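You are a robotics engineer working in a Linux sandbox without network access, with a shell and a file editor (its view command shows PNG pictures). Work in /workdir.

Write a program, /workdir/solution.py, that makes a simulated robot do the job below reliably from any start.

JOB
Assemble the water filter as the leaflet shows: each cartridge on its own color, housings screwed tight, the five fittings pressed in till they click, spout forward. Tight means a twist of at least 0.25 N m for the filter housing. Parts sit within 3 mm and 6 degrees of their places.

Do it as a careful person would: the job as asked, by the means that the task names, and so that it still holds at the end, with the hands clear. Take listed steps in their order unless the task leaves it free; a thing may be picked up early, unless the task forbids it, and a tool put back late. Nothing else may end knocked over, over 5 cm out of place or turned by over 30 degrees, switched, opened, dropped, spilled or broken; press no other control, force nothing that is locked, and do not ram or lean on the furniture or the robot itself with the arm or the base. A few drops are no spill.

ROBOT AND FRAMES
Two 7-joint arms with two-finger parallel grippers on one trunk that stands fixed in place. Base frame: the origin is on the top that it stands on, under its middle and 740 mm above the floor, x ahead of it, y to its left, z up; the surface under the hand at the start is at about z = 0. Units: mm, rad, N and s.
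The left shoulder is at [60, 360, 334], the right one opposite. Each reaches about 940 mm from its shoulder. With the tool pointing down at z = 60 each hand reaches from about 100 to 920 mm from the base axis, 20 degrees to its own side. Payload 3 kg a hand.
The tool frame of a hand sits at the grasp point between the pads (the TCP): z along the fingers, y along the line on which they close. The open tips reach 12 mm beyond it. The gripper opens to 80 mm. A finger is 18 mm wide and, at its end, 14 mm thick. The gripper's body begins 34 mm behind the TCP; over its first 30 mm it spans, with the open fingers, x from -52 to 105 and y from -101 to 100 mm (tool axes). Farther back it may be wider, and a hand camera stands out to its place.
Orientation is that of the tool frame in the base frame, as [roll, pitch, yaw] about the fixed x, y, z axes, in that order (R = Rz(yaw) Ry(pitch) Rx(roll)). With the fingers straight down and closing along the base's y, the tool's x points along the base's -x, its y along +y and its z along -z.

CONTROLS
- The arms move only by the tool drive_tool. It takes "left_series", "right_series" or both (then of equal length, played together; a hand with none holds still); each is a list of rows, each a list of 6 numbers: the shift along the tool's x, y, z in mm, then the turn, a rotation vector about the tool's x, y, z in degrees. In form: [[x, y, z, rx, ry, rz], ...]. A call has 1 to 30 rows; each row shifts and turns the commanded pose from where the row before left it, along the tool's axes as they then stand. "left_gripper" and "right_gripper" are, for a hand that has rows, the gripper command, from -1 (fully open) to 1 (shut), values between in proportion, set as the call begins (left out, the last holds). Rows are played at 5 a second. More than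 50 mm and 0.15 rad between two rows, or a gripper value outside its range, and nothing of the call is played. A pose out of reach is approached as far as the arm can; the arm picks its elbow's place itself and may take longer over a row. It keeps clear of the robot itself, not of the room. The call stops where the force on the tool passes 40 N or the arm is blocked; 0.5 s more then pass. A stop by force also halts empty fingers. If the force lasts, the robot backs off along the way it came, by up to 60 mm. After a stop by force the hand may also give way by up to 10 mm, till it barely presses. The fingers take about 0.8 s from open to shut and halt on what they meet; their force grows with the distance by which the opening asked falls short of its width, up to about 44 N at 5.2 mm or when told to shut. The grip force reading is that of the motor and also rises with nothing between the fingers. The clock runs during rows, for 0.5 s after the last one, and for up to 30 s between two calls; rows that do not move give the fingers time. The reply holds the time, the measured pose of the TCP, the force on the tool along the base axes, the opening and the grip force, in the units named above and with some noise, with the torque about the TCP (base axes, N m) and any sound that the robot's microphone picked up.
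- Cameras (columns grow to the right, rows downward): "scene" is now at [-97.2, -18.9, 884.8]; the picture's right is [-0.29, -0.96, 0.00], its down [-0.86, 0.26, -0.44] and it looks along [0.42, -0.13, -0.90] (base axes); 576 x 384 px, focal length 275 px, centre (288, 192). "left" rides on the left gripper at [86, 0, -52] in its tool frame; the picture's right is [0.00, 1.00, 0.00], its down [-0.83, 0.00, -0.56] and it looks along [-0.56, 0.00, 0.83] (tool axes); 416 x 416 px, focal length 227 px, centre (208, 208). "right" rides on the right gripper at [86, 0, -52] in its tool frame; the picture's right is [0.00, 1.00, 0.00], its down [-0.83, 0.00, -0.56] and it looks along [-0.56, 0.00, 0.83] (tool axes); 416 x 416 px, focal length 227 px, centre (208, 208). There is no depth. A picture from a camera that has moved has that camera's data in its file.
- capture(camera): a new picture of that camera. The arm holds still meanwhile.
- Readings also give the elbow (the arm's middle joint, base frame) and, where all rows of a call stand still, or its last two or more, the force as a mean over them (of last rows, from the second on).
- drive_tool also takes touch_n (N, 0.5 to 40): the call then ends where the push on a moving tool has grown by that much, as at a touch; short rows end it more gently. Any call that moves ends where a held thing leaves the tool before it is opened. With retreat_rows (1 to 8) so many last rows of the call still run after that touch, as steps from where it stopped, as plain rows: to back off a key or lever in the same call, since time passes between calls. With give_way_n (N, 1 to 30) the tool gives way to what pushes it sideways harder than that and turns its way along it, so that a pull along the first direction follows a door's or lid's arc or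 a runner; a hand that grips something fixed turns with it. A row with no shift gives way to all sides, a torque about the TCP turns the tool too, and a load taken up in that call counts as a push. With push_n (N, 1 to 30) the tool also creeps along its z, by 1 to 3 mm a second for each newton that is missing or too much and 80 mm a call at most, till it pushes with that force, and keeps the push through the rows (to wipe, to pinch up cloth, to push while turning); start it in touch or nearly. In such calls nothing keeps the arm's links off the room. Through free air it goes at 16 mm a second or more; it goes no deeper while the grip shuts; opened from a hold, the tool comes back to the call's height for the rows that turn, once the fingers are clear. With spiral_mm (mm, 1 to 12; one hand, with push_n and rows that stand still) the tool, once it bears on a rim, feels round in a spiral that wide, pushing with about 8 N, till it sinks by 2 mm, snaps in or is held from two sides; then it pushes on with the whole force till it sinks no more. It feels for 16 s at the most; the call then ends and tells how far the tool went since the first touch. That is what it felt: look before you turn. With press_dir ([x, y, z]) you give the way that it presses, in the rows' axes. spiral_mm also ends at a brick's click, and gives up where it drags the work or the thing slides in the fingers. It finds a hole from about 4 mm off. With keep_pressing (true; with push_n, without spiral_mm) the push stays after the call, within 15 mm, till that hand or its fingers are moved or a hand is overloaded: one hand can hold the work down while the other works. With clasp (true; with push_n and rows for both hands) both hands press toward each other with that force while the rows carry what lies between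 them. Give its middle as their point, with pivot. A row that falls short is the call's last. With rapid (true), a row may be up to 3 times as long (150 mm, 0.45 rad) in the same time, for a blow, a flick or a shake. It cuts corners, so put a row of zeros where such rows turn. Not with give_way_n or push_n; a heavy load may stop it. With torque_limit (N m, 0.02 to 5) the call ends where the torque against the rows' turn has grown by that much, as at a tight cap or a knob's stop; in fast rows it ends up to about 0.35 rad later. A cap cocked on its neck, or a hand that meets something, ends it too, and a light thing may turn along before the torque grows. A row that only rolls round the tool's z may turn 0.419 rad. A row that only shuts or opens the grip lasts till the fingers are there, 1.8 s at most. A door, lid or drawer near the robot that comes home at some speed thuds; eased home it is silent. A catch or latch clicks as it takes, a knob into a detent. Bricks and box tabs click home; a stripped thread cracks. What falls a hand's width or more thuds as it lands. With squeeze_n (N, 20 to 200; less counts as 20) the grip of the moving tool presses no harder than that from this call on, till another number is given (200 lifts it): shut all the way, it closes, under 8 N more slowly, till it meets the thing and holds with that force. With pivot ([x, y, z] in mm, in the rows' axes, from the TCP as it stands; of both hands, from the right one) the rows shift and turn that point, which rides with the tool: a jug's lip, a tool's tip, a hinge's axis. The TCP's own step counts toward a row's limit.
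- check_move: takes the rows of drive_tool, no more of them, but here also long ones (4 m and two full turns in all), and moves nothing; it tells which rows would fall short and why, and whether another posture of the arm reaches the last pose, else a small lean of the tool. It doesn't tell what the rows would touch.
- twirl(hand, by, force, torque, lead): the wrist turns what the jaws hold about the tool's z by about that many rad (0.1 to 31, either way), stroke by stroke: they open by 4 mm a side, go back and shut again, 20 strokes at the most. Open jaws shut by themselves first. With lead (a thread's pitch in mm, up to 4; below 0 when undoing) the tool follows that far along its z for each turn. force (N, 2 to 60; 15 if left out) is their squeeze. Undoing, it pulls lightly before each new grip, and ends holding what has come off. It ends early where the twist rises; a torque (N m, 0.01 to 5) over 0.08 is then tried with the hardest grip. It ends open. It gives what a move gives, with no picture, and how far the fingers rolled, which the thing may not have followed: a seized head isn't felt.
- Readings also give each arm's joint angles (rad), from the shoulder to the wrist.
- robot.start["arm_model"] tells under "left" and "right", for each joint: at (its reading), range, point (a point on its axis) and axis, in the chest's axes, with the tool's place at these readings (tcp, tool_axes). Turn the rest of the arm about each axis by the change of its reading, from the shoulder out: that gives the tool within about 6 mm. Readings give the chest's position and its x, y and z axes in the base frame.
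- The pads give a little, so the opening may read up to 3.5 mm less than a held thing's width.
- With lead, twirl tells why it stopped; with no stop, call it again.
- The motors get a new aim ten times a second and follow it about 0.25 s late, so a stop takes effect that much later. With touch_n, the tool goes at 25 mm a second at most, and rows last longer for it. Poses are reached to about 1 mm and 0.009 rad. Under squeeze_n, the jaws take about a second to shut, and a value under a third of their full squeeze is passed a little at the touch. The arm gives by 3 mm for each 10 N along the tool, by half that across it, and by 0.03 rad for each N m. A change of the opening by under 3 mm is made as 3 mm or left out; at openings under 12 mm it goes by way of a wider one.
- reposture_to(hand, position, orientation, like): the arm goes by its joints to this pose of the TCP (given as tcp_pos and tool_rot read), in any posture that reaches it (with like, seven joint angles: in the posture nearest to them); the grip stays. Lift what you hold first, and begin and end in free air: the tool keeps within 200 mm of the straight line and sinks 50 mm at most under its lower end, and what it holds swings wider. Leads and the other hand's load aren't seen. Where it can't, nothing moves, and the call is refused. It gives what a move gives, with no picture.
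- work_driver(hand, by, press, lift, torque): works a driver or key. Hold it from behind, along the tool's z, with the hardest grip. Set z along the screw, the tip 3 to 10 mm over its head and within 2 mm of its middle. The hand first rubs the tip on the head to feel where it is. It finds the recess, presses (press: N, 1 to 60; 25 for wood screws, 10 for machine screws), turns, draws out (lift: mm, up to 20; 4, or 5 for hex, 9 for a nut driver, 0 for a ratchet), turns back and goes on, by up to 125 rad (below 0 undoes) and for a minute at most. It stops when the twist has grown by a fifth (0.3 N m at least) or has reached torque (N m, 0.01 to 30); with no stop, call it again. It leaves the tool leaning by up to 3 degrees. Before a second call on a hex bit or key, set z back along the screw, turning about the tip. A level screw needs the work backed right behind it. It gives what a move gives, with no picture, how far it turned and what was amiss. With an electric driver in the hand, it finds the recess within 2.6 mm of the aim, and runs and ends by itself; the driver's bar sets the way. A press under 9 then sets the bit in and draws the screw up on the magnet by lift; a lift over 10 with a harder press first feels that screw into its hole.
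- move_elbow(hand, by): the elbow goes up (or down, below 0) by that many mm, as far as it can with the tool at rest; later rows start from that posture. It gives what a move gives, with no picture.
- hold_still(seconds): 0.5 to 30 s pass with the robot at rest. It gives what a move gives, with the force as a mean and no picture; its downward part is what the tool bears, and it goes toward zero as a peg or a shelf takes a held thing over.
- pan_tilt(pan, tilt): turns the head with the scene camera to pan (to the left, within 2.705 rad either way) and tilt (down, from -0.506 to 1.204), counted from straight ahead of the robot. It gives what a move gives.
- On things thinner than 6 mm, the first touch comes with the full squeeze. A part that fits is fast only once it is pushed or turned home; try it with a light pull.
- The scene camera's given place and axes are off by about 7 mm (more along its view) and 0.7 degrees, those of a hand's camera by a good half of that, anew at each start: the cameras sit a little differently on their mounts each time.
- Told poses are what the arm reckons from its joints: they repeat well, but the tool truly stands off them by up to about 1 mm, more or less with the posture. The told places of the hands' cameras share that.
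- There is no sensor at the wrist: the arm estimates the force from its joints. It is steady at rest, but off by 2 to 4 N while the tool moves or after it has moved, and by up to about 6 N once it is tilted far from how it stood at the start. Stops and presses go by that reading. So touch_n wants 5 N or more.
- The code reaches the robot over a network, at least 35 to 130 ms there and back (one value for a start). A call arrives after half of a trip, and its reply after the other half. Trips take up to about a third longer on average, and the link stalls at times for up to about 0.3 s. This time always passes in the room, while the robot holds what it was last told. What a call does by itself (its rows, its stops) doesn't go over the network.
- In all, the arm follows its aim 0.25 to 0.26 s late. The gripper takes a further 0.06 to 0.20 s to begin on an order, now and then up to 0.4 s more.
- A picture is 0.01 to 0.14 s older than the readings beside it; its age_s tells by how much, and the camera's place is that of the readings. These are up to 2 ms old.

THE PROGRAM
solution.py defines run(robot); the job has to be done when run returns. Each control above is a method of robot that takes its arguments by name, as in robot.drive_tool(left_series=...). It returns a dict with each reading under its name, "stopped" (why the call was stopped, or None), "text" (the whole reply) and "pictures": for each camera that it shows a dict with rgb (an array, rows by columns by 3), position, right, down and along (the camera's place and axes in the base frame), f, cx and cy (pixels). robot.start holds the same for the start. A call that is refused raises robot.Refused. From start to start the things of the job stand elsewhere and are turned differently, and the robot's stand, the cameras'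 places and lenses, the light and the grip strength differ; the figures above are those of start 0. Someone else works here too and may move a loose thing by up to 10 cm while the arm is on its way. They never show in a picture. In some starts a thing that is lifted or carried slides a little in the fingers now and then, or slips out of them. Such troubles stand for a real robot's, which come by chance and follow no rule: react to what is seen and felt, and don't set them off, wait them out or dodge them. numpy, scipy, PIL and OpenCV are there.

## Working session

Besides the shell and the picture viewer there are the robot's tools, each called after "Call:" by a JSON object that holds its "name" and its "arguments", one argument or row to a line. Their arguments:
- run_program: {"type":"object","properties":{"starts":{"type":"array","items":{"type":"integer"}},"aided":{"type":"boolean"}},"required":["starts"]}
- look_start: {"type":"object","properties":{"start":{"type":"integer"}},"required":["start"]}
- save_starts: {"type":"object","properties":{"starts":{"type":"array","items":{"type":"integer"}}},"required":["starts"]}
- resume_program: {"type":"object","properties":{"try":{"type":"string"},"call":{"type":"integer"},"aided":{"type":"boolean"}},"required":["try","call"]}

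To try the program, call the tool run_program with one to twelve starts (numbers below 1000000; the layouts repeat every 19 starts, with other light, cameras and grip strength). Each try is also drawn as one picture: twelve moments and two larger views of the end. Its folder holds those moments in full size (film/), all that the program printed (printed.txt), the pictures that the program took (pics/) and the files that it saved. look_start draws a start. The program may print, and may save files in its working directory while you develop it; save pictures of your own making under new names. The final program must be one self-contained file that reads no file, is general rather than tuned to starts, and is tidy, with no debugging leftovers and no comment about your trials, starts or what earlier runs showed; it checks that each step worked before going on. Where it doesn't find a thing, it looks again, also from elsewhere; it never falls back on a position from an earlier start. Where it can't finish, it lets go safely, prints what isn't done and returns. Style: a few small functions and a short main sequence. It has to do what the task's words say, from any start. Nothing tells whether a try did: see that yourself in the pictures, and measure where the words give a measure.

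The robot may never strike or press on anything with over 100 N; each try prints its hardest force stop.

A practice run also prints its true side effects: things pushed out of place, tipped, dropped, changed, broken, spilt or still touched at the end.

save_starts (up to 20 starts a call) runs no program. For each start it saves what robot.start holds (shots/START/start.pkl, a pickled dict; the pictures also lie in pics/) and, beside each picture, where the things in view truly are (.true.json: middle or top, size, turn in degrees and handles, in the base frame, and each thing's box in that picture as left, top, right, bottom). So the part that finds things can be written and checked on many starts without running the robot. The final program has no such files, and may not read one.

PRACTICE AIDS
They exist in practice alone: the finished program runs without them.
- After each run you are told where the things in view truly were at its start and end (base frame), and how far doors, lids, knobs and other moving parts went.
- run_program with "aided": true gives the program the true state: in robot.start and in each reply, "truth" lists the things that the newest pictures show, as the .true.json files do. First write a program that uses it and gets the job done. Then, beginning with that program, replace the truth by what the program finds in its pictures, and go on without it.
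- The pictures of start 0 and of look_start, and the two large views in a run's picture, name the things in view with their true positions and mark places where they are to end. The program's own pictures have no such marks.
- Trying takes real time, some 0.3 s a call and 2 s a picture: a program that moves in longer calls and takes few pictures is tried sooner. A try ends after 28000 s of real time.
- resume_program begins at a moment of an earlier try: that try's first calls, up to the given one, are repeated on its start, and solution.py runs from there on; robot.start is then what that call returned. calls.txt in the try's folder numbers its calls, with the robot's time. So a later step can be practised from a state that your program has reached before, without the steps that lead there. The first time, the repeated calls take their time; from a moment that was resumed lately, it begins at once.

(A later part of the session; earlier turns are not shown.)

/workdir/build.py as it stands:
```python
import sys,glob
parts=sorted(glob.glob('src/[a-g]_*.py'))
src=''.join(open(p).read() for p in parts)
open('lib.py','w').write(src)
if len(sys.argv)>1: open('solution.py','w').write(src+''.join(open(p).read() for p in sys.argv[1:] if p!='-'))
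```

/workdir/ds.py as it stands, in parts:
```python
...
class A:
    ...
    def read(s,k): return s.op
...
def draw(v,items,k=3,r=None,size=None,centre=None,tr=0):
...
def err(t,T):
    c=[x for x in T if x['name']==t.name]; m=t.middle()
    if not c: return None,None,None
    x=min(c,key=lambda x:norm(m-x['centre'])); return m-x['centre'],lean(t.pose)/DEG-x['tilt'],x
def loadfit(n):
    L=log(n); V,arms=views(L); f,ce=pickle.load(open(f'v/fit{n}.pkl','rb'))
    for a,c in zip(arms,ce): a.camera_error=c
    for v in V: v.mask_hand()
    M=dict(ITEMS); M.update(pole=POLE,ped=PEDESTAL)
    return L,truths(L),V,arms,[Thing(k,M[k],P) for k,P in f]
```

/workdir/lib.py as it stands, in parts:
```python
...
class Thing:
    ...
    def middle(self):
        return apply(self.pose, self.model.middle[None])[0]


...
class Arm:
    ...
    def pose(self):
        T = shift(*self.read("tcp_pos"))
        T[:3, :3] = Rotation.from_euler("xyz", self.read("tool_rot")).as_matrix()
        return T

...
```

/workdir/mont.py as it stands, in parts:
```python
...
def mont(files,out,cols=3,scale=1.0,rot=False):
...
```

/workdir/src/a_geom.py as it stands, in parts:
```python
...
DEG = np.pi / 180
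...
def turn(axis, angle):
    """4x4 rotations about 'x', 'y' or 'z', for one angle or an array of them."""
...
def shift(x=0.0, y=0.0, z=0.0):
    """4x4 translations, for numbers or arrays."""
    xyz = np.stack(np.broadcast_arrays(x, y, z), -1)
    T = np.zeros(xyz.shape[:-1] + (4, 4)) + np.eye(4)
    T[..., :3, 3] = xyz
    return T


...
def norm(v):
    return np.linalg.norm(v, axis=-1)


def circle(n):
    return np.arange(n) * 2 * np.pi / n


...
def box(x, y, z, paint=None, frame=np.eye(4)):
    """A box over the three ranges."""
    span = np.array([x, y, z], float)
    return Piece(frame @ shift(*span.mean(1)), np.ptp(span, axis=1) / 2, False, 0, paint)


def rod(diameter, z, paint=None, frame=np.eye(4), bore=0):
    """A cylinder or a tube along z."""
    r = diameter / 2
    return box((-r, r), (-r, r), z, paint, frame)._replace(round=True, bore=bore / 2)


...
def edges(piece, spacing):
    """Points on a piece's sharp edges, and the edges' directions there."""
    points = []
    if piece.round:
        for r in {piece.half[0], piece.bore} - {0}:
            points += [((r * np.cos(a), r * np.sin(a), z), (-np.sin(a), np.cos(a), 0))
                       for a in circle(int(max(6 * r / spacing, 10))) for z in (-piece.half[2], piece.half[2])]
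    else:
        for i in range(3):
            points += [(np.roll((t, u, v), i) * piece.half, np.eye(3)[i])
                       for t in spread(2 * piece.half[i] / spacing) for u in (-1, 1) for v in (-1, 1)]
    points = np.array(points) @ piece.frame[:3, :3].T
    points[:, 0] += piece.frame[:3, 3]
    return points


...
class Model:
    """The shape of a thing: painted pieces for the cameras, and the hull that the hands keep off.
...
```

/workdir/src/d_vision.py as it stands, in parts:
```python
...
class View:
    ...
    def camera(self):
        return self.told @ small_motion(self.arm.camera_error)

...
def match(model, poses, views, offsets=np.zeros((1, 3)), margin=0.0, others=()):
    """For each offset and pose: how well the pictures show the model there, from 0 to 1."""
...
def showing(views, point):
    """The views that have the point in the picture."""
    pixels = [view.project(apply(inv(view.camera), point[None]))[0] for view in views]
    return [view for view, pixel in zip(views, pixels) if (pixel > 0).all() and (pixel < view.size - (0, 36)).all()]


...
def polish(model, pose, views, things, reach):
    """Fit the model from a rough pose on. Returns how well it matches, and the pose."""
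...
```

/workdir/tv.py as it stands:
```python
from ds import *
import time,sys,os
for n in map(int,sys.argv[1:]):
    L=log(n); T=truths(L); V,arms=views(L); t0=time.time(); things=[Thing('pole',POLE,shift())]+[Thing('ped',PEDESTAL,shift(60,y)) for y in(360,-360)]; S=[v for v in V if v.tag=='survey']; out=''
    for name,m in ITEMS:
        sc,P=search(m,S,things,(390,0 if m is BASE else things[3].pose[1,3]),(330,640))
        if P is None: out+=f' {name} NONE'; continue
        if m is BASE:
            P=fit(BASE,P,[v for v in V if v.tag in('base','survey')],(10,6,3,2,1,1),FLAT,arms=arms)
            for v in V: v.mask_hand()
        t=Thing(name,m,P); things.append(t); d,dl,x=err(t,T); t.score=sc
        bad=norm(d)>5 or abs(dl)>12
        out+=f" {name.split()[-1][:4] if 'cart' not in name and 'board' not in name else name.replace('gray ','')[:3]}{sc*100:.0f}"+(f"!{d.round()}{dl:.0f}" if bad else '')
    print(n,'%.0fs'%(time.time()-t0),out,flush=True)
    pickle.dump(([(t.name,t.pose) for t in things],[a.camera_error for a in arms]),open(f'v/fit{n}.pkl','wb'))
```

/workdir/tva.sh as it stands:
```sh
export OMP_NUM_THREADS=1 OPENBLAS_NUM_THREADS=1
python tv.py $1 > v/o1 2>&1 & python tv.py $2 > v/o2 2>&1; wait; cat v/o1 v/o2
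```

```bash
cd /workdir && cat > src/b_models.py <<'E'
# ---------------------------------------------------------------- the things
# A part's z is up when it is assembled, and its origin is the middle of its lower end.

BASE_TOP, PORT_TOP, NECK_TOP, PEG_TOP, STEM = 39.2, 52.2, 53.8, 63.0, 11.3
NECKS = {"white": (30, 86), "black": (30, 0), "green": (30, -86)}
PORTS = {"blue": (-44, 108), "brass": (-44, 52), "red": (-44, -4), "black": (-44, -56), "white": (-44, -108)}
SQUARE = np.arange(-45, 46, 7.5) * DEG


def base_model():
    skin = (BASE_TOP, BASE_TOP + 0.2)
    hull = [box((-67.5, 67.5), (-129.5, 129.5), (0, BASE_TOP), "gray")]
    hull += [rod(46.8, (BASE_TOP, NECK_TOP), paint, shift(*at), bore=42) for paint, at in NECKS.items()]
    hull += [rod(12, (BASE_TOP, PEG_TOP), paint, shift(*at)) for paint, at in NECKS.items()]
    hull += [rod(20, (BASE_TOP, PORT_TOP), paint, shift(*at), bore=11) for paint, at in PORTS.items()]
    floors = [rod(size, skin, paint, shift(*at)) for size, places in ((42, NECKS), (11, PORTS)) for paint, at in places.items()]
    labels = [box((-42.2, -35.4), (-16, 16), skin, paint, shift(*at)) for paint, at in NECKS.items()]
    return Model(hull + floors + labels, hull, "green", headings=SQUARE)


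def spout_model():
    arch = [rod(8.6, (-5.5, 5.5), "chrome", shift(-26, 0, 90.5) @ turn("y", -a) @ shift(26)) for a in np.arange(11.25, 180, 22.5) * DEG]
    pipe = [rod(9.6, (0, STEM), "white"), rod(19.4, (STEM, 38.5), "white"), rod(8.6, (38.5, 90.5), "chrome"),
            rod(8.6, (77, 90.5), "chrome", shift(-52))]
    return Model(pipe + arch, key="white", leans=(0, 90, 270), headings=circle(30))


def cartridge_model(paint):
    return Model([rod(37.3, (0.3, 77.7), paint, bore=13), rod(13, (3, 75), "black")], [rod(37.5, (0, 78))], paint, (0, 90))


SLAB = box((-165, 165), (-140, 140), (0, 10), "gray")
BASE = base_model()
RIB_BOARD = Model([SLAB] + [box((-141.5, -68.5), (y - 7, y + 7), (10, 18), "wood") for y in (-90, 0, 90)], key="gray", headings=SQUARE)
PEG_BOARD = Model([SLAB] + [box((x - 14, x + 14), (-110, 110), (10, 25.5), "wood") for x in (-116, -35.5)], key="gray", headings=SQUARE)
PEG_HOLES = [(x, y, 14.5) for x in (-116, -35.5) for y in (-85, 0, 85)]
LEAFLET_FACE = box((0, 2), (-210.5, 210.5), (0, 297), "paper", shift(-96, 0, 6) @ turn("y", 30 * DEG))
LEAFLET = Model([LEAFLET_FACE], [LEAFLET_FACE, box((-97, 97), (-212, 212), (0, 10)), box((20, 97), (-212, 212), (0, 200))],
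                "paper", headings=SQUARE)
RING = Model([rod(58.8, (0.8, 4.2), "red", bore=48.8)], [rod(58.8, (0, 5), bore=48.8)], "red")
HOUSING = Model([rod(56.5, (0.3, 14), "blue", bore=50.4), rod(55.3, (14, 82), "glass", bore=50.4), rod(56.5, (82, 87), "blue"),
                 rod(35, (87, 104.6), "blue")], [rod(57, (0, 88)), rod(35.5, (88, 105))], "blue", (0, 90, 180))
SIDEWAYS = shift(z=30.5) @ turn("y", np.pi / 2)
ELBOW = Model([rod(10, (0, STEM), "white"), rod(18, (STEM, 39.8), "blue"), rod(16.2, (0, 22.4), "blue", SIDEWAYS),
               rod(12.6, (22.4, 25.2), "white", SIDEWAYS)], key="blue", leans=(0, 90, 270), headings=circle(30))
GAUGE = Model([rod(9.5, (0, STEM), "brass"), rod(14.2, (STEM, 19.8), "brass"), rod(37.7, (19.8, 34.2), "brass"),
               rod(34.7, (34.2, 34.5), "white")], key="brass", leans=(0, 55, 90, 180))
STOPPER = Model([rod(9.6, (0, STEM), "red"), rod(18, (STEM, 26.8), "red"), rod(21.7, (26.8, 31.7), "red")], key="red", leans=(0, 82, 180))
KNOB = Model([rod(9.5, (0, STEM), "black"), rod(17.5, (STEM, 15.6), "black"), rod(29.2, (15.6, 31.2), "black")], key="black",
             leans=(0, 58, 90, 180))
SPOUT = spout_model()
CARTRIDGES = {paint: cartridge_model(paint) for paint in NECKS}
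POLE = Model([rod(120, (0, 110)), box((0, 88), (-60, 60), (0, 110)), rod(56, (0, 1000)), box((-180, 60), (-90, 90), (800, 1000))])
PEDESTAL = Model([rod(172, (0, 40)), rod(140, (0, 250)), box((-160, 0), (-95, 95), (0, 130))])


E
python - <<'E'
s=open('src/a_geom.py').read()
s=s.replace("circle(int(max(6 * r / spacing, 10)))","circle(int(max(6 * r / spacing, min(2 * r, 18))))")
open('src/a_geom.py','w').write(s)
s=open('tv.py').read()
s=s.replace("        if P is None:","""        if m is SPOUT:
            B=things[4].pose; hs=np.array([B@shift(*h)@turn('z',a) for h in PEG_HOLES for a in circle(24)])
            s0=match(m,hs,S,margin=2.5)[0]; i=s0.argmax(); sc2,P2=polish(m,hs[i],S,things,4); out+=' hint%.0f,%.0f/%.0f'%(100*s0[i],100*np.sort(s0.reshape(6,-1).max(1))[-2],100*sc)
            if sc2>sc*.7: sc,P=sc2,P2
        if P is None:""")
open('tv.py','w').write(s)
E
python build.py; bash tva.sh "0 1 2 3 4 5 6 7 8 9" "10 11 12 13 14 15 16 17 18" | sed -E 's/ (hous|ring|min|car|sed|stop|gaug|rib|leaf)[0-9]+( |$)/ /g; s/ (hous|ring|min|car|sed|stop|gaug|rib|leaf)[0-9]+( |$)/ /g'
cat > t.py <<'E'
from ds import *
ims=[];E={}
for n in range(19):
    L,T,V,arms,th=loadfit(n)
    for t in th[7:]:
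        vs=[v for v in showing(V,t.middle()) if v.tag==t.name and norm(v.camera[:3,3]-t.middle())<260]
        if not vs: continue
        ot=[o for o in th if o is not t]
        sc,t.pose=polish(t.model,t.pose,vs+showing([v for v in V if v.tag=='survey'],t.middle()),ot,5); d,dl,x=err(t,T); E.setdefault(t.name,[]).append(np.r_[d,dl,sc,match(t.model,t.pose[None],vs[:1],others=ot)[0,0]])
        if (norm(d)>2.5 and 'spout' not in t.name) or abs(dl)>5 or sc<.33:
            print(n,t.name,d,dl,sc); im=draw(vs[0],[(t.model,t.pose)],3,t.model.radius*1.3,300,t.middle(),1.5); cv2.putText(im,f'{n} {sc:.2f}',(4,14),0,.5,(0,255,255)); ims.append(im)
for k,e in E.items(): print(k,len(e),np.median(e,0),np.median(np.abs(e-np.median(e,0)),0)*1.5,np.min(e,0)[4:])
mont(ims[:24],'v/a.png',6)
E
python t.py
```

```text
0 19s  base42 peg64 hous59 sed60 gaug56 elbo60 knob67 hint19,8/32 spou29
1 19s  base59 peg60 hous66 sed57 gaug70 elbo74 knob78 hint27,11/34 spou27![18. 22.  3.]1
2 26s  base38 peg57 hous61 sed52 gaug75 elbo57 knob61![ 2.  1. 12.]173 hint24,10/38 spou41
3 29s  base56 peg65 hous60 sed41 gaug82 elbo53 knob58 hint28,10/26 spou31
4 22s  base50 peg63 hous62 sed57 gaug75 elbo66 knob75 hint25,10/34 spou36
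5 25s  base44 peg57 hous65 sed39 gaug62 elbo57 knob77 hint30,11/39 spou36
6 25s  base45 peg63 hous66 sed59 gaug78 elbo70 knob60 hint28,11/34 spou31
7 22s  base52 peg64 hous64 sed56 gaug69 elbo70 knob73 hint30,12/31 spou37
8 27s  base42 peg61 hous58 sed54 gaug72 elbo76 knob58 hint27,11/38 spou35
9 21s  base61 peg64 hous64 sed48 gaug66 elbo71 knob77 hint31,12/37 spou38
10 23s  base46 peg62 hous64 sed54 gaug62 elbo61 knob65 hint30,11/35 spou31
11 19s  base54 peg62 hous58 sed61 gaug77 elbo62 knob83 hint22,12/36 spou38
12 23s  base52 peg64 hous53 sed61 gaug78 elbo41![ 2. -1. -8.]-6 knob80 hint29,11/26 spou33
13 24s  base47 peg65 hous71 sed43 gaug76 elbo67 knob75 hint28,11/42 spou40
14 26s  base45 peg64 hous59 sed58 gaug75 elbo65 knob39![ 1. -1. -4.]-122 hint25,11/36 spou31
15 21s  base57 peg52 hous62 sed63 gaug78 elbo55 knob61![-3. -8. -1.]48 hint20,12/37 spou34
16 20s  base48 peg59 hous67 sed65 gaug66 elbo71 knob89 hint21,9/41 spou36
17 26s  base34 peg65 hous60 hous50![0. 6. 2.]-36 ring82 stop79 elbo68 knob60![ 0.  1. -0.]-14 hint23,8/37 spou42
18 21s  base38 peg62 hous70 sed65 gaug73 elbo66 knob58 hint23,12/38 spou36
0 filter spout [-0.38 -0.2   0.56] 0.8581512905216582 0.27056987462869303
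1 filter spout [18.09 23.77  1.91] 1.1084231844265209 0.253088276893954
2 sediment cartridge [ 0.83 -0.52  2.85] 0.668238590681071 0.4771621047047039
2 inlet elbow [-1.74  0.02 -2.96] 0.9792616443770186 0.5028045125015306
2 tap knob [ 1.34  0.58 13.73] 177.33011126619445 0.5418990721483485
7 flush stopper [ 0.25  2.21 -1.41] -0.9331516620325999 0.8617059106381093
7 inlet elbow [ 0.27  0.91 -2.35] 2.231415373034892 0.6696477057890493
8 filter housing [ 3.12 -0.54 -0.5 ] -4.822625933798008e-05 0.556946762566508
8 filter housing [ 2.51 -0.71 -0.59] -2.0081426228557575e-05 0.546398798720259
8 sediment cartridge [-0.17 -0.24  4.02] 0.47995072047825754 0.5711576582057436
9 inlet elbow [ 0.28 -0.5  -0.5 ] -6.030467038462277 0.7365665152402084
12 filter housing [ 2.58 -0.46 -1.68] 0.1772567805762435 0.4765023776034945
12 filter housing [ 0.97  1.57 -2.39] -0.8445735547400801 0.5255095338814576
12 pressure gauge [ 1.67  0.98 -1.84] 3.6584325680978567 0.6231102568346105
12 inlet elbow [ 2.23 -1.08 -8.25] 1.6479253441388124 0.3832473357297185
12 tap knob [ 2.57  0.47 -2.81] 7.631937540254788 0.7941520797515769
13 tap knob [ 1.54 -0.81 -2.53] 4.016236211698107 0.7281955158583754
14 flush stopper [-0.21 -1.57 -2.11] -3.4620071064505993 0.5933471403092377
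14 tap knob [ 2.86 -2.47 -9.77] -132.57188473554896 0.2527229599918902
14 filter spout [ 0.28 -1.75  0.52] 0.45707454262888936 0.2871406566390472
15 carbon cartridge [ 1.53  0.65 -2.43] 0.5092369502150385 0.6957888045005289
15 seal ring [-0.06  2.53 -1.29] 1.6227961325855023 0.6760328998395746
15 inlet elbow [ 1.39  1.09 -2.35] 3.0897024210121202 0.5598486819335793
15 tap knob [-1.94 -5.99 -2.11] 36.15526595989035 0.5142671279802539
17 filter housing [0.09 8.16 1.69] -40.607706609130275 0.2864679433375474
17 pressure gauge [-0.23 -0.91 -3.26] -0.6487256196002917 0.7052531249664983
17 tap knob [ 1.34 -0.92 -0.78] -8.005308039198582 0.5784661868720741
18 flush stopper [ 0.18  2.45 -2.73] -1.2353269218494773 0.5339421522990094
18 tap knob [ 1.01  2.17 -3.04] 3.504145400623504 0.54842524695522
filter housing 57 [ 0.05  0.25 -0.52 -0.    0.54  0.44] [1.06 0.8  0.07 0.   0.05 0.09] [0.29 0.04]
mineral cartridge 19 [0.11 0.13 0.   0.   0.7  0.67] [0.51 0.48 0.   0.   0.05 0.08] [0.58 0.24]
carbon cartridge 19 [-0.07  0.33  0.    0.    0.73  0.71] [0.42 0.63 0.   0.   0.07 0.1 ] [0.55 0.32]
sediment cartridge 19 [0.39 0.38 0.   0.   0.57 0.53] [0.66 1.01 0.   0.   0.09 0.16] [0.36 0.16]
seal ring 55 [-0.06  0.18 -0.5   0.    0.82  0.74] [0.51 0.8  0.   0.   0.07 0.1 ] [0.68 0.23]
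pressure gauge 16 [-0.1   0.27 -0.75  0.    0.61  0.44] [1.3  0.37 0.82 0.01 0.07 0.24] [0.39 0.21]
tap knob 19 [ 0.01  0.41 -0.45  0.01  0.66  0.56] [1.5  1.05 0.5  3.54 0.16 0.21] [0.25 0.21]
filter spout 19 [ 0.48  0.46 -0.9   0.63  0.36  0.34] [0.73 0.91 1.54 0.29 0.04 0.04] [0.25 0.16]
flush stopper 14 [-0.08 -0.24 -0.47 -0.97  0.76  0.72] [0.81 1.05 1.36 0.99 0.09 0.08] [0.53 0.26]
inlet elbow 16 [ 0.16 -0.21 -0.25  0.    0.63  0.6 ] [1.26 1.1  1.09 0.74 0.05 0.16] [0.38 0.19]
```

View /workdir/v/a.png

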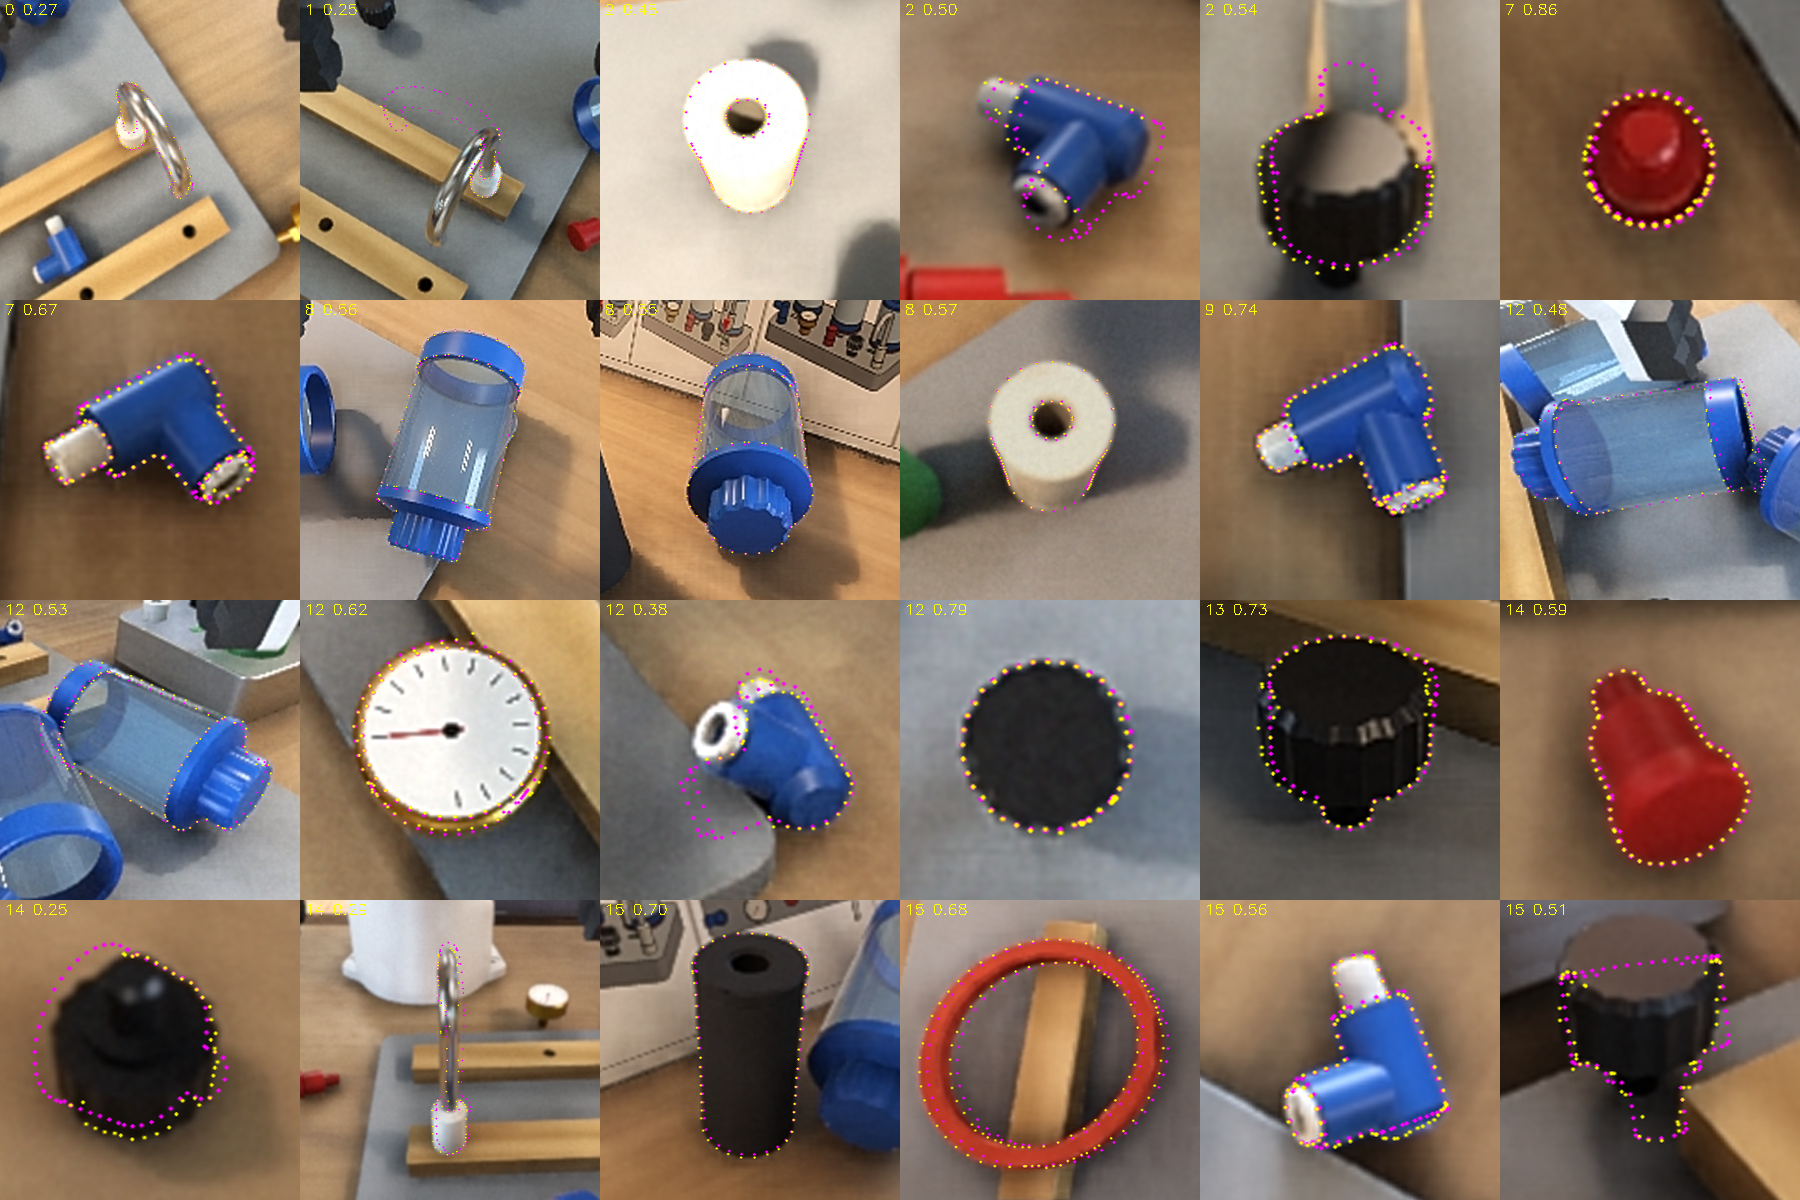

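```bash
cd /workdir && ls && cat build.py && cat src/a_geom.py src/b_models.py
```

```text
ba.py
build.py
cal_004_right.npy
cal_005_left.npy
cal_005_right.npy
dims.py
ds.py
e1.py
e2.py
e3.py
fake.py
k.py
lib.py
logm.py
mont.py
pics
runs
shots
solution.py
src
start0
t.py
tv.py
tva.sh
v
x_collect.py
import sys,glob
parts=sorted(glob.glob('src/[a-g]_*.py'))
src=''.join(open(p).read() for p in parts)
open('lib.py','w').write(src)
if len(sys.argv)>1: open('solution.py','w').write(src+''.join(open(p).read() for p in sys.argv[1:] if p!='-'))
"""Assembles the water filter in the leaflet's order: seal rings, cartridges, housings, fittings, spout.

Every thing has a model made of boxes and cylinders. The models are fitted to the hand cameras'
pictures, and the same models tell which grasps and arm paths are free. Units: mm, rad, N.
"""
from collections import namedtuple

import cv2
import numpy as np
from scipy.ndimage import maximum_filter
from scipy.optimize import least_squares
from scipy.sparse.csgraph import dijkstra
from scipy.spatial.transform import Rotation

DEG = np.pi / 180
RNG = np.random.default_rng(0)


class Setback(Exception):
    """A step did not work out; the part is looked for again and the step is planned anew."""


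# ---------------------------------------------------------------- geometry

def turn(axis, angle):
    """4x4 rotations about 'x', 'y' or 'z', for one angle or an array of them."""
    i, j = {"x": (1, 2), "y": (2, 0), "z": (0, 1)}[axis]
    T = np.zeros(np.shape(angle) + (4, 4)) + np.eye(4)
    T[..., i, i] = T[..., j, j] = np.cos(angle)
    T[..., j, i] = np.sin(angle)
    T[..., i, j] = -np.sin(angle)
    return T


def shift(x=0.0, y=0.0, z=0.0):
    """4x4 translations, for numbers or arrays."""
    xyz = np.stack(np.broadcast_arrays(x, y, z), -1)
    T = np.zeros(xyz.shape[:-1] + (4, 4)) + np.eye(4)
    T[..., :3, 3] = xyz
    return T


def small_motion(step):
    """The 4x4 matrix of a shift (step[:3]) and a rotation vector (step[3:])."""
    T = shift(*step[:3])
    T[:3, :3] = Rotation.from_rotvec(step[3:]).as_matrix()
    return T


def difference(a, b):
    """Shift and rotation vector that lead from pose a to pose b, in a's axes."""
    T = inv(a) @ b
    return np.r_[T[:3, 3], Rotation.from_matrix(T[:3, :3]).as_rotvec()]


def apply(T, points):
    return points @ np.swapaxes(T[..., :3, :3], -1, -2) + T[..., None, :3, 3]


def lean(T):
    """Angle between a pose's z and the vertical."""
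    return np.arccos(np.clip(T[..., 2, 2], -1, 1))


def heading(T):
    return np.arctan2(T[1, 0], T[0, 0])


def norm(v):
    return np.linalg.norm(v, axis=-1)


def circle(n):
    return np.arange(n) * 2 * np.pi / n


def ramp(value, zero, one):
    return np.clip((value - zero) / (one - zero), 0, 1)


inv = np.linalg.inv
Piece = namedtuple("Piece", "frame half round bore paint")


def box(x, y, z, paint=None, frame=np.eye(4)):
    """A box over the three ranges."""
    span = np.array([x, y, z], float)
    return Piece(frame @ shift(*span.mean(1)), np.ptp(span, axis=1) / 2, False, 0, paint)


def rod(diameter, z, paint=None, frame=np.eye(4), bore=0):
    """A cylinder or a tube along z."""
    r = diameter / 2
    return box((-r, r), (-r, r), z, paint, frame)._replace(round=True, bore=bore / 2)


def corners(piece):
    """Points whose convex hull is the piece."""
    flat = np.c_[np.cos(circle(32)), np.sin(circle(32))] if piece.round else [(1, 1), (1, -1), (-1, -1), (-1, 1)]
    unit = np.vstack([np.c_[flat, np.full(len(flat), z)] for z in (-1, 1)])
    return apply(piece.frame, unit * piece.half)


def depth_outside(piece, points):
    """Signed distance of points (in the model's frame) from the piece."""
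    p = np.abs((points - piece.frame[:3, 3]) @ piece.frame[:3, :3])
    d = p - piece.half
    if piece.round:
        r = norm(p[..., :2])
        d = np.stack([np.maximum(r - piece.half[0], piece.bore - r) if piece.bore else r - piece.half[0], d[..., 2]], -1)
    return norm(np.maximum(d, 0)) + np.minimum(d.max(-1), 0)


def ray_hit(piece, origins, rays):
    """How far along each ray the piece begins; inf where the ray misses it."""
    o, d = (origins - piece.frame[:3, 3]) @ piece.frame[:3, :3], rays @ piece.frame[:3, :3] + 1e-9
    middle, half = -o / d, piece.half / np.abs(d)
    if not piece.round:
        near, far = (middle - half).max(-1), (middle + half).min(-1)
    else:
        speed = d[..., 0] ** 2 + d[..., 1] ** 2
        closest = -(o[..., 0] * d[..., 0] + o[..., 1] * d[..., 1]) / speed
        miss = (o[..., 0] ** 2 + o[..., 1] ** 2) / speed - closest ** 2
        outer, inner = (np.sqrt(np.maximum(r ** 2 / speed - miss, 0)) for r in (piece.half[0], piece.bore))
        near = np.maximum(closest - outer, middle[..., 2] - half[..., 2])
        far = np.minimum(closest + outer, middle[..., 2] + half[..., 2])
        near = np.where(np.abs(near - closest) < inner, closest + inner, near)
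    return np.where((near < far) & (near > 0), near, np.inf)


def edges(piece, spacing):
    """Points on a piece's sharp edges, and the edges' directions there."""
    points = []
    if piece.round:
        for r in {piece.half[0], piece.bore} - {0}:
            points += [((r * np.cos(a), r * np.sin(a), z), (-np.sin(a), np.cos(a), 0))
                       for a in circle(int(max(6 * r / spacing, min(2 * r, 18)))) for z in (-piece.half[2], piece.half[2])]
    else:
        for i in range(3):
            points += [(np.roll((t, u, v), i) * piece.half, np.eye(3)[i])
                       for t in spread(2 * piece.half[i] / spacing) for u in (-1, 1) for v in (-1, 1)]
    points = np.array(points) @ piece.frame[:3, :3].T
    points[:, 0] += piece.frame[:3, 3]
    return points


def spread(count):
    """About that many numbers, evenly spread between -1 and 1."""
    count = int(count + 0.7)
    return (2 * np.arange(count) + 1) / max(count, 1) - 1


class Model:
    """The shape of a thing: painted pieces for the cameras, and the hull that the hands keep off.

    key is the paint to look for first, leans are the angles from upright at which the thing can rest,
    and headings the ways in which it may be turned when it stands.
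    """

    def __init__(self, pieces, hull=None, key=None, leans=(0,), headings=(0,)):
        self.pieces, self.hull, self.key = pieces, hull or pieces, key
        self.points = np.vstack([corners(p) for p in self.hull])
        self.low, self.high = self.points.min(0), self.points.max(0)
        self.middle = (self.low + self.high) / 2
        self.radius = norm(self.points - self.middle).max()
        self.spacing = self.radius / 9
        self.edges = np.vstack([edges(p, self.spacing) for p in pieces])
        self.round = len(headings) == 1
        self.leans = np.array(leans) * DEG
        self.rests = np.array([turn("z", a) @ turn("x", b) for b in self.leans
                               for a in (circle(30) if np.sin(b) > 0.1 else headings)])

    def set_down(self, turns, spots):
        """Poses with these turns that have the middle over the spots and the lowest point at their height."""
        points = apply(turns, self.points - self.middle)
        return shift(spots[..., 0], spots[..., 1], spots[..., 2] - points[..., 2].min(-1)) @ turns @ shift(*-self.middle)

    def distance(self, pose, balls, limit=40.0):
        """How far balls (..., 4: centre and radius) are from the thing at this pose, up to limit."""
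        result = np.full(balls.shape[:-1], limit)
        local = (balls[..., :3] - pose[:3, 3]) @ pose[:3, :3]
        near = np.maximum(self.low - local, local - self.high).max(-1) < balls[..., 3] + limit
        if near.any():
            local, radii = local[near], balls[..., 3][near]
            result[near] = np.minimum(limit, np.min([depth_outside(p, local) for p in self.hull], 0) - radii)
        return result


def move_balls(T, balls):
    centres = apply(T, balls[:, :3])
    return np.concatenate([centres, np.broadcast_to(balls[:, 3:], centres.shape[:-1] + (1,))], -1)


def ball_grid(xs, ys, zs, radius):
    return np.array([(x, y, z, radius) for x in xs for y in ys for z in zs], float)


# ---------------------------------------------------------------- the things
# A part's z is up when it is assembled, and its origin is the middle of its lower end.

BASE_TOP, PORT_TOP, NECK_TOP, PEG_TOP, STEM = 39.2, 52.2, 53.8, 63.0, 11.3
NECKS = {"white": (30, 86), "black": (30, 0), "green": (30, -86)}
PORTS = {"blue": (-44, 108), "brass": (-44, 52), "red": (-44, -4), "black": (-44, -56), "white": (-44, -108)}
SQUARE = np.arange(-45, 46, 7.5) * DEG


def base_model():
    skin = (BASE_TOP, BASE_TOP + 0.2)
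    hull = [box((-67.5, 67.5), (-129.5, 129.5), (0, BASE_TOP), "gray")]
    hull += [rod(46.8, (BASE_TOP, NECK_TOP), paint, shift(*at), bore=42) for paint, at in NECKS.items()]
    hull += [rod(12, (BASE_TOP, PEG_TOP), paint, shift(*at)) for paint, at in NECKS.items()]
    hull += [rod(20, (BASE_TOP, PORT_TOP), paint, shift(*at), bore=11) for paint, at in PORTS.items()]
    floors = [rod(size, skin, paint, shift(*at)) for size, places in ((42, NECKS), (11, PORTS)) for paint, at in places.items()]
    labels = [box((-42.2, -35.4), (-16, 16), skin, paint, shift(*at)) for paint, at in NECKS.items()]
    return Model(hull + floors + labels, hull, "green", headings=SQUARE)


def spout_model():
    arch = [rod(8.6, (-5.5, 5.5), "chrome", shift(-26, 0, 90.5) @ turn("y", -a) @ shift(26)) for a in np.arange(11.25, 180, 22.5) * DEG]
    pipe = [rod(9.6, (0, STEM), "white"), rod(19.4, (STEM, 38.5), "white"), rod(8.6, (38.5, 90.5), "chrome"),
            rod(8.6, (77, 90.5), "chrome", shift(-52))]
    return Model(pipe + arch, key="white", leans=(0, 90, 270), headings=circle(30))


def cartridge_model(paint):
    return Model([rod(37.3, (0.3, 77.7), paint, bore=13), rod(13, (3, 75), "black")], [rod(37.5, (0, 78))], paint, (0, 90))


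SLAB = box((-165, 165), (-140, 140), (0, 10), "gray")
BASE = base_model()
RIB_BOARD = Model([SLAB] + [box((-141.5, -68.5), (y - 7, y + 7), (10, 18), "wood") for y in (-90, 0, 90)], key="gray", headings=SQUARE)
PEG_BOARD = Model([SLAB] + [box((x - 14, x + 14), (-110, 110), (10, 25.5), "wood") for x in (-116, -35.5)], key="gray", headings=SQUARE)
PEG_HOLES = [(x, y, 14.5) for x in (-116, -35.5) for y in (-85, 0, 85)]
LEAFLET_FACE = box((0, 2), (-210.5, 210.5), (0, 297), "paper", shift(-96, 0, 6) @ turn("y", 30 * DEG))
LEAFLET = Model([LEAFLET_FACE], [LEAFLET_FACE, box((-97, 97), (-212, 212), (0, 10)), box((20, 97), (-212, 212), (0, 200))],
                "paper", headings=SQUARE)
RING = Model([rod(58.8, (0.8, 4.2), "red", bore=48.8)], [rod(58.8, (0, 5), bore=48.8)], "red")
HOUSING = Model([rod(56.5, (0.3, 14), "blue", bore=50.4), rod(55.3, (14, 82), "glass", bore=50.4), rod(56.5, (82, 87), "blue"),
                 rod(35, (87, 104.6), "blue")], [rod(57, (0, 88)), rod(35.5, (88, 105))], "blue", (0, 90, 180))
SIDEWAYS = shift(z=30.5) @ turn("y", np.pi / 2)
ELBOW = Model([rod(10, (0, STEM), "white"), rod(18, (STEM, 39.8), "blue"), rod(16.2, (0, 22.4), "blue", SIDEWAYS),
               rod(12.6, (22.4, 25.2), "white", SIDEWAYS)], key="blue", leans=(0, 90, 270), headings=circle(30))
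GAUGE = Model([rod(9.5, (0, STEM), "brass"), rod(14.2, (STEM, 19.8), "brass"), rod(37.7, (19.8, 34.2), "brass"),
               rod(34.7, (34.2, 34.5), "white")], key="brass", leans=(0, 55, 90, 180))
STOPPER = Model([rod(9.6, (0, STEM), "red"), rod(18, (STEM, 26.8), "red"), rod(21.7, (26.8, 31.7), "red")], key="red", leans=(0, 82, 180))
KNOB = Model([rod(9.5, (0, STEM), "black"), rod(17.5, (STEM, 15.6), "black"), rod(29.2, (15.6, 31.2), "black")], key="black",
             leans=(0, 58, 90, 180))
SPOUT = spout_model()
CARTRIDGES = {paint: cartridge_model(paint) for paint in NECKS}
POLE = Model([rod(120, (0, 110)), box((0, 88), (-60, 60), (0, 110)), rod(56, (0, 1000)), box((-180, 60), (-90, 90), (800, 1000))])
PEDESTAL = Model([rod(172, (0, 40)), rod(140, (0, 250)), box((-160, 0), (-95, 95), (0, 130))])
```

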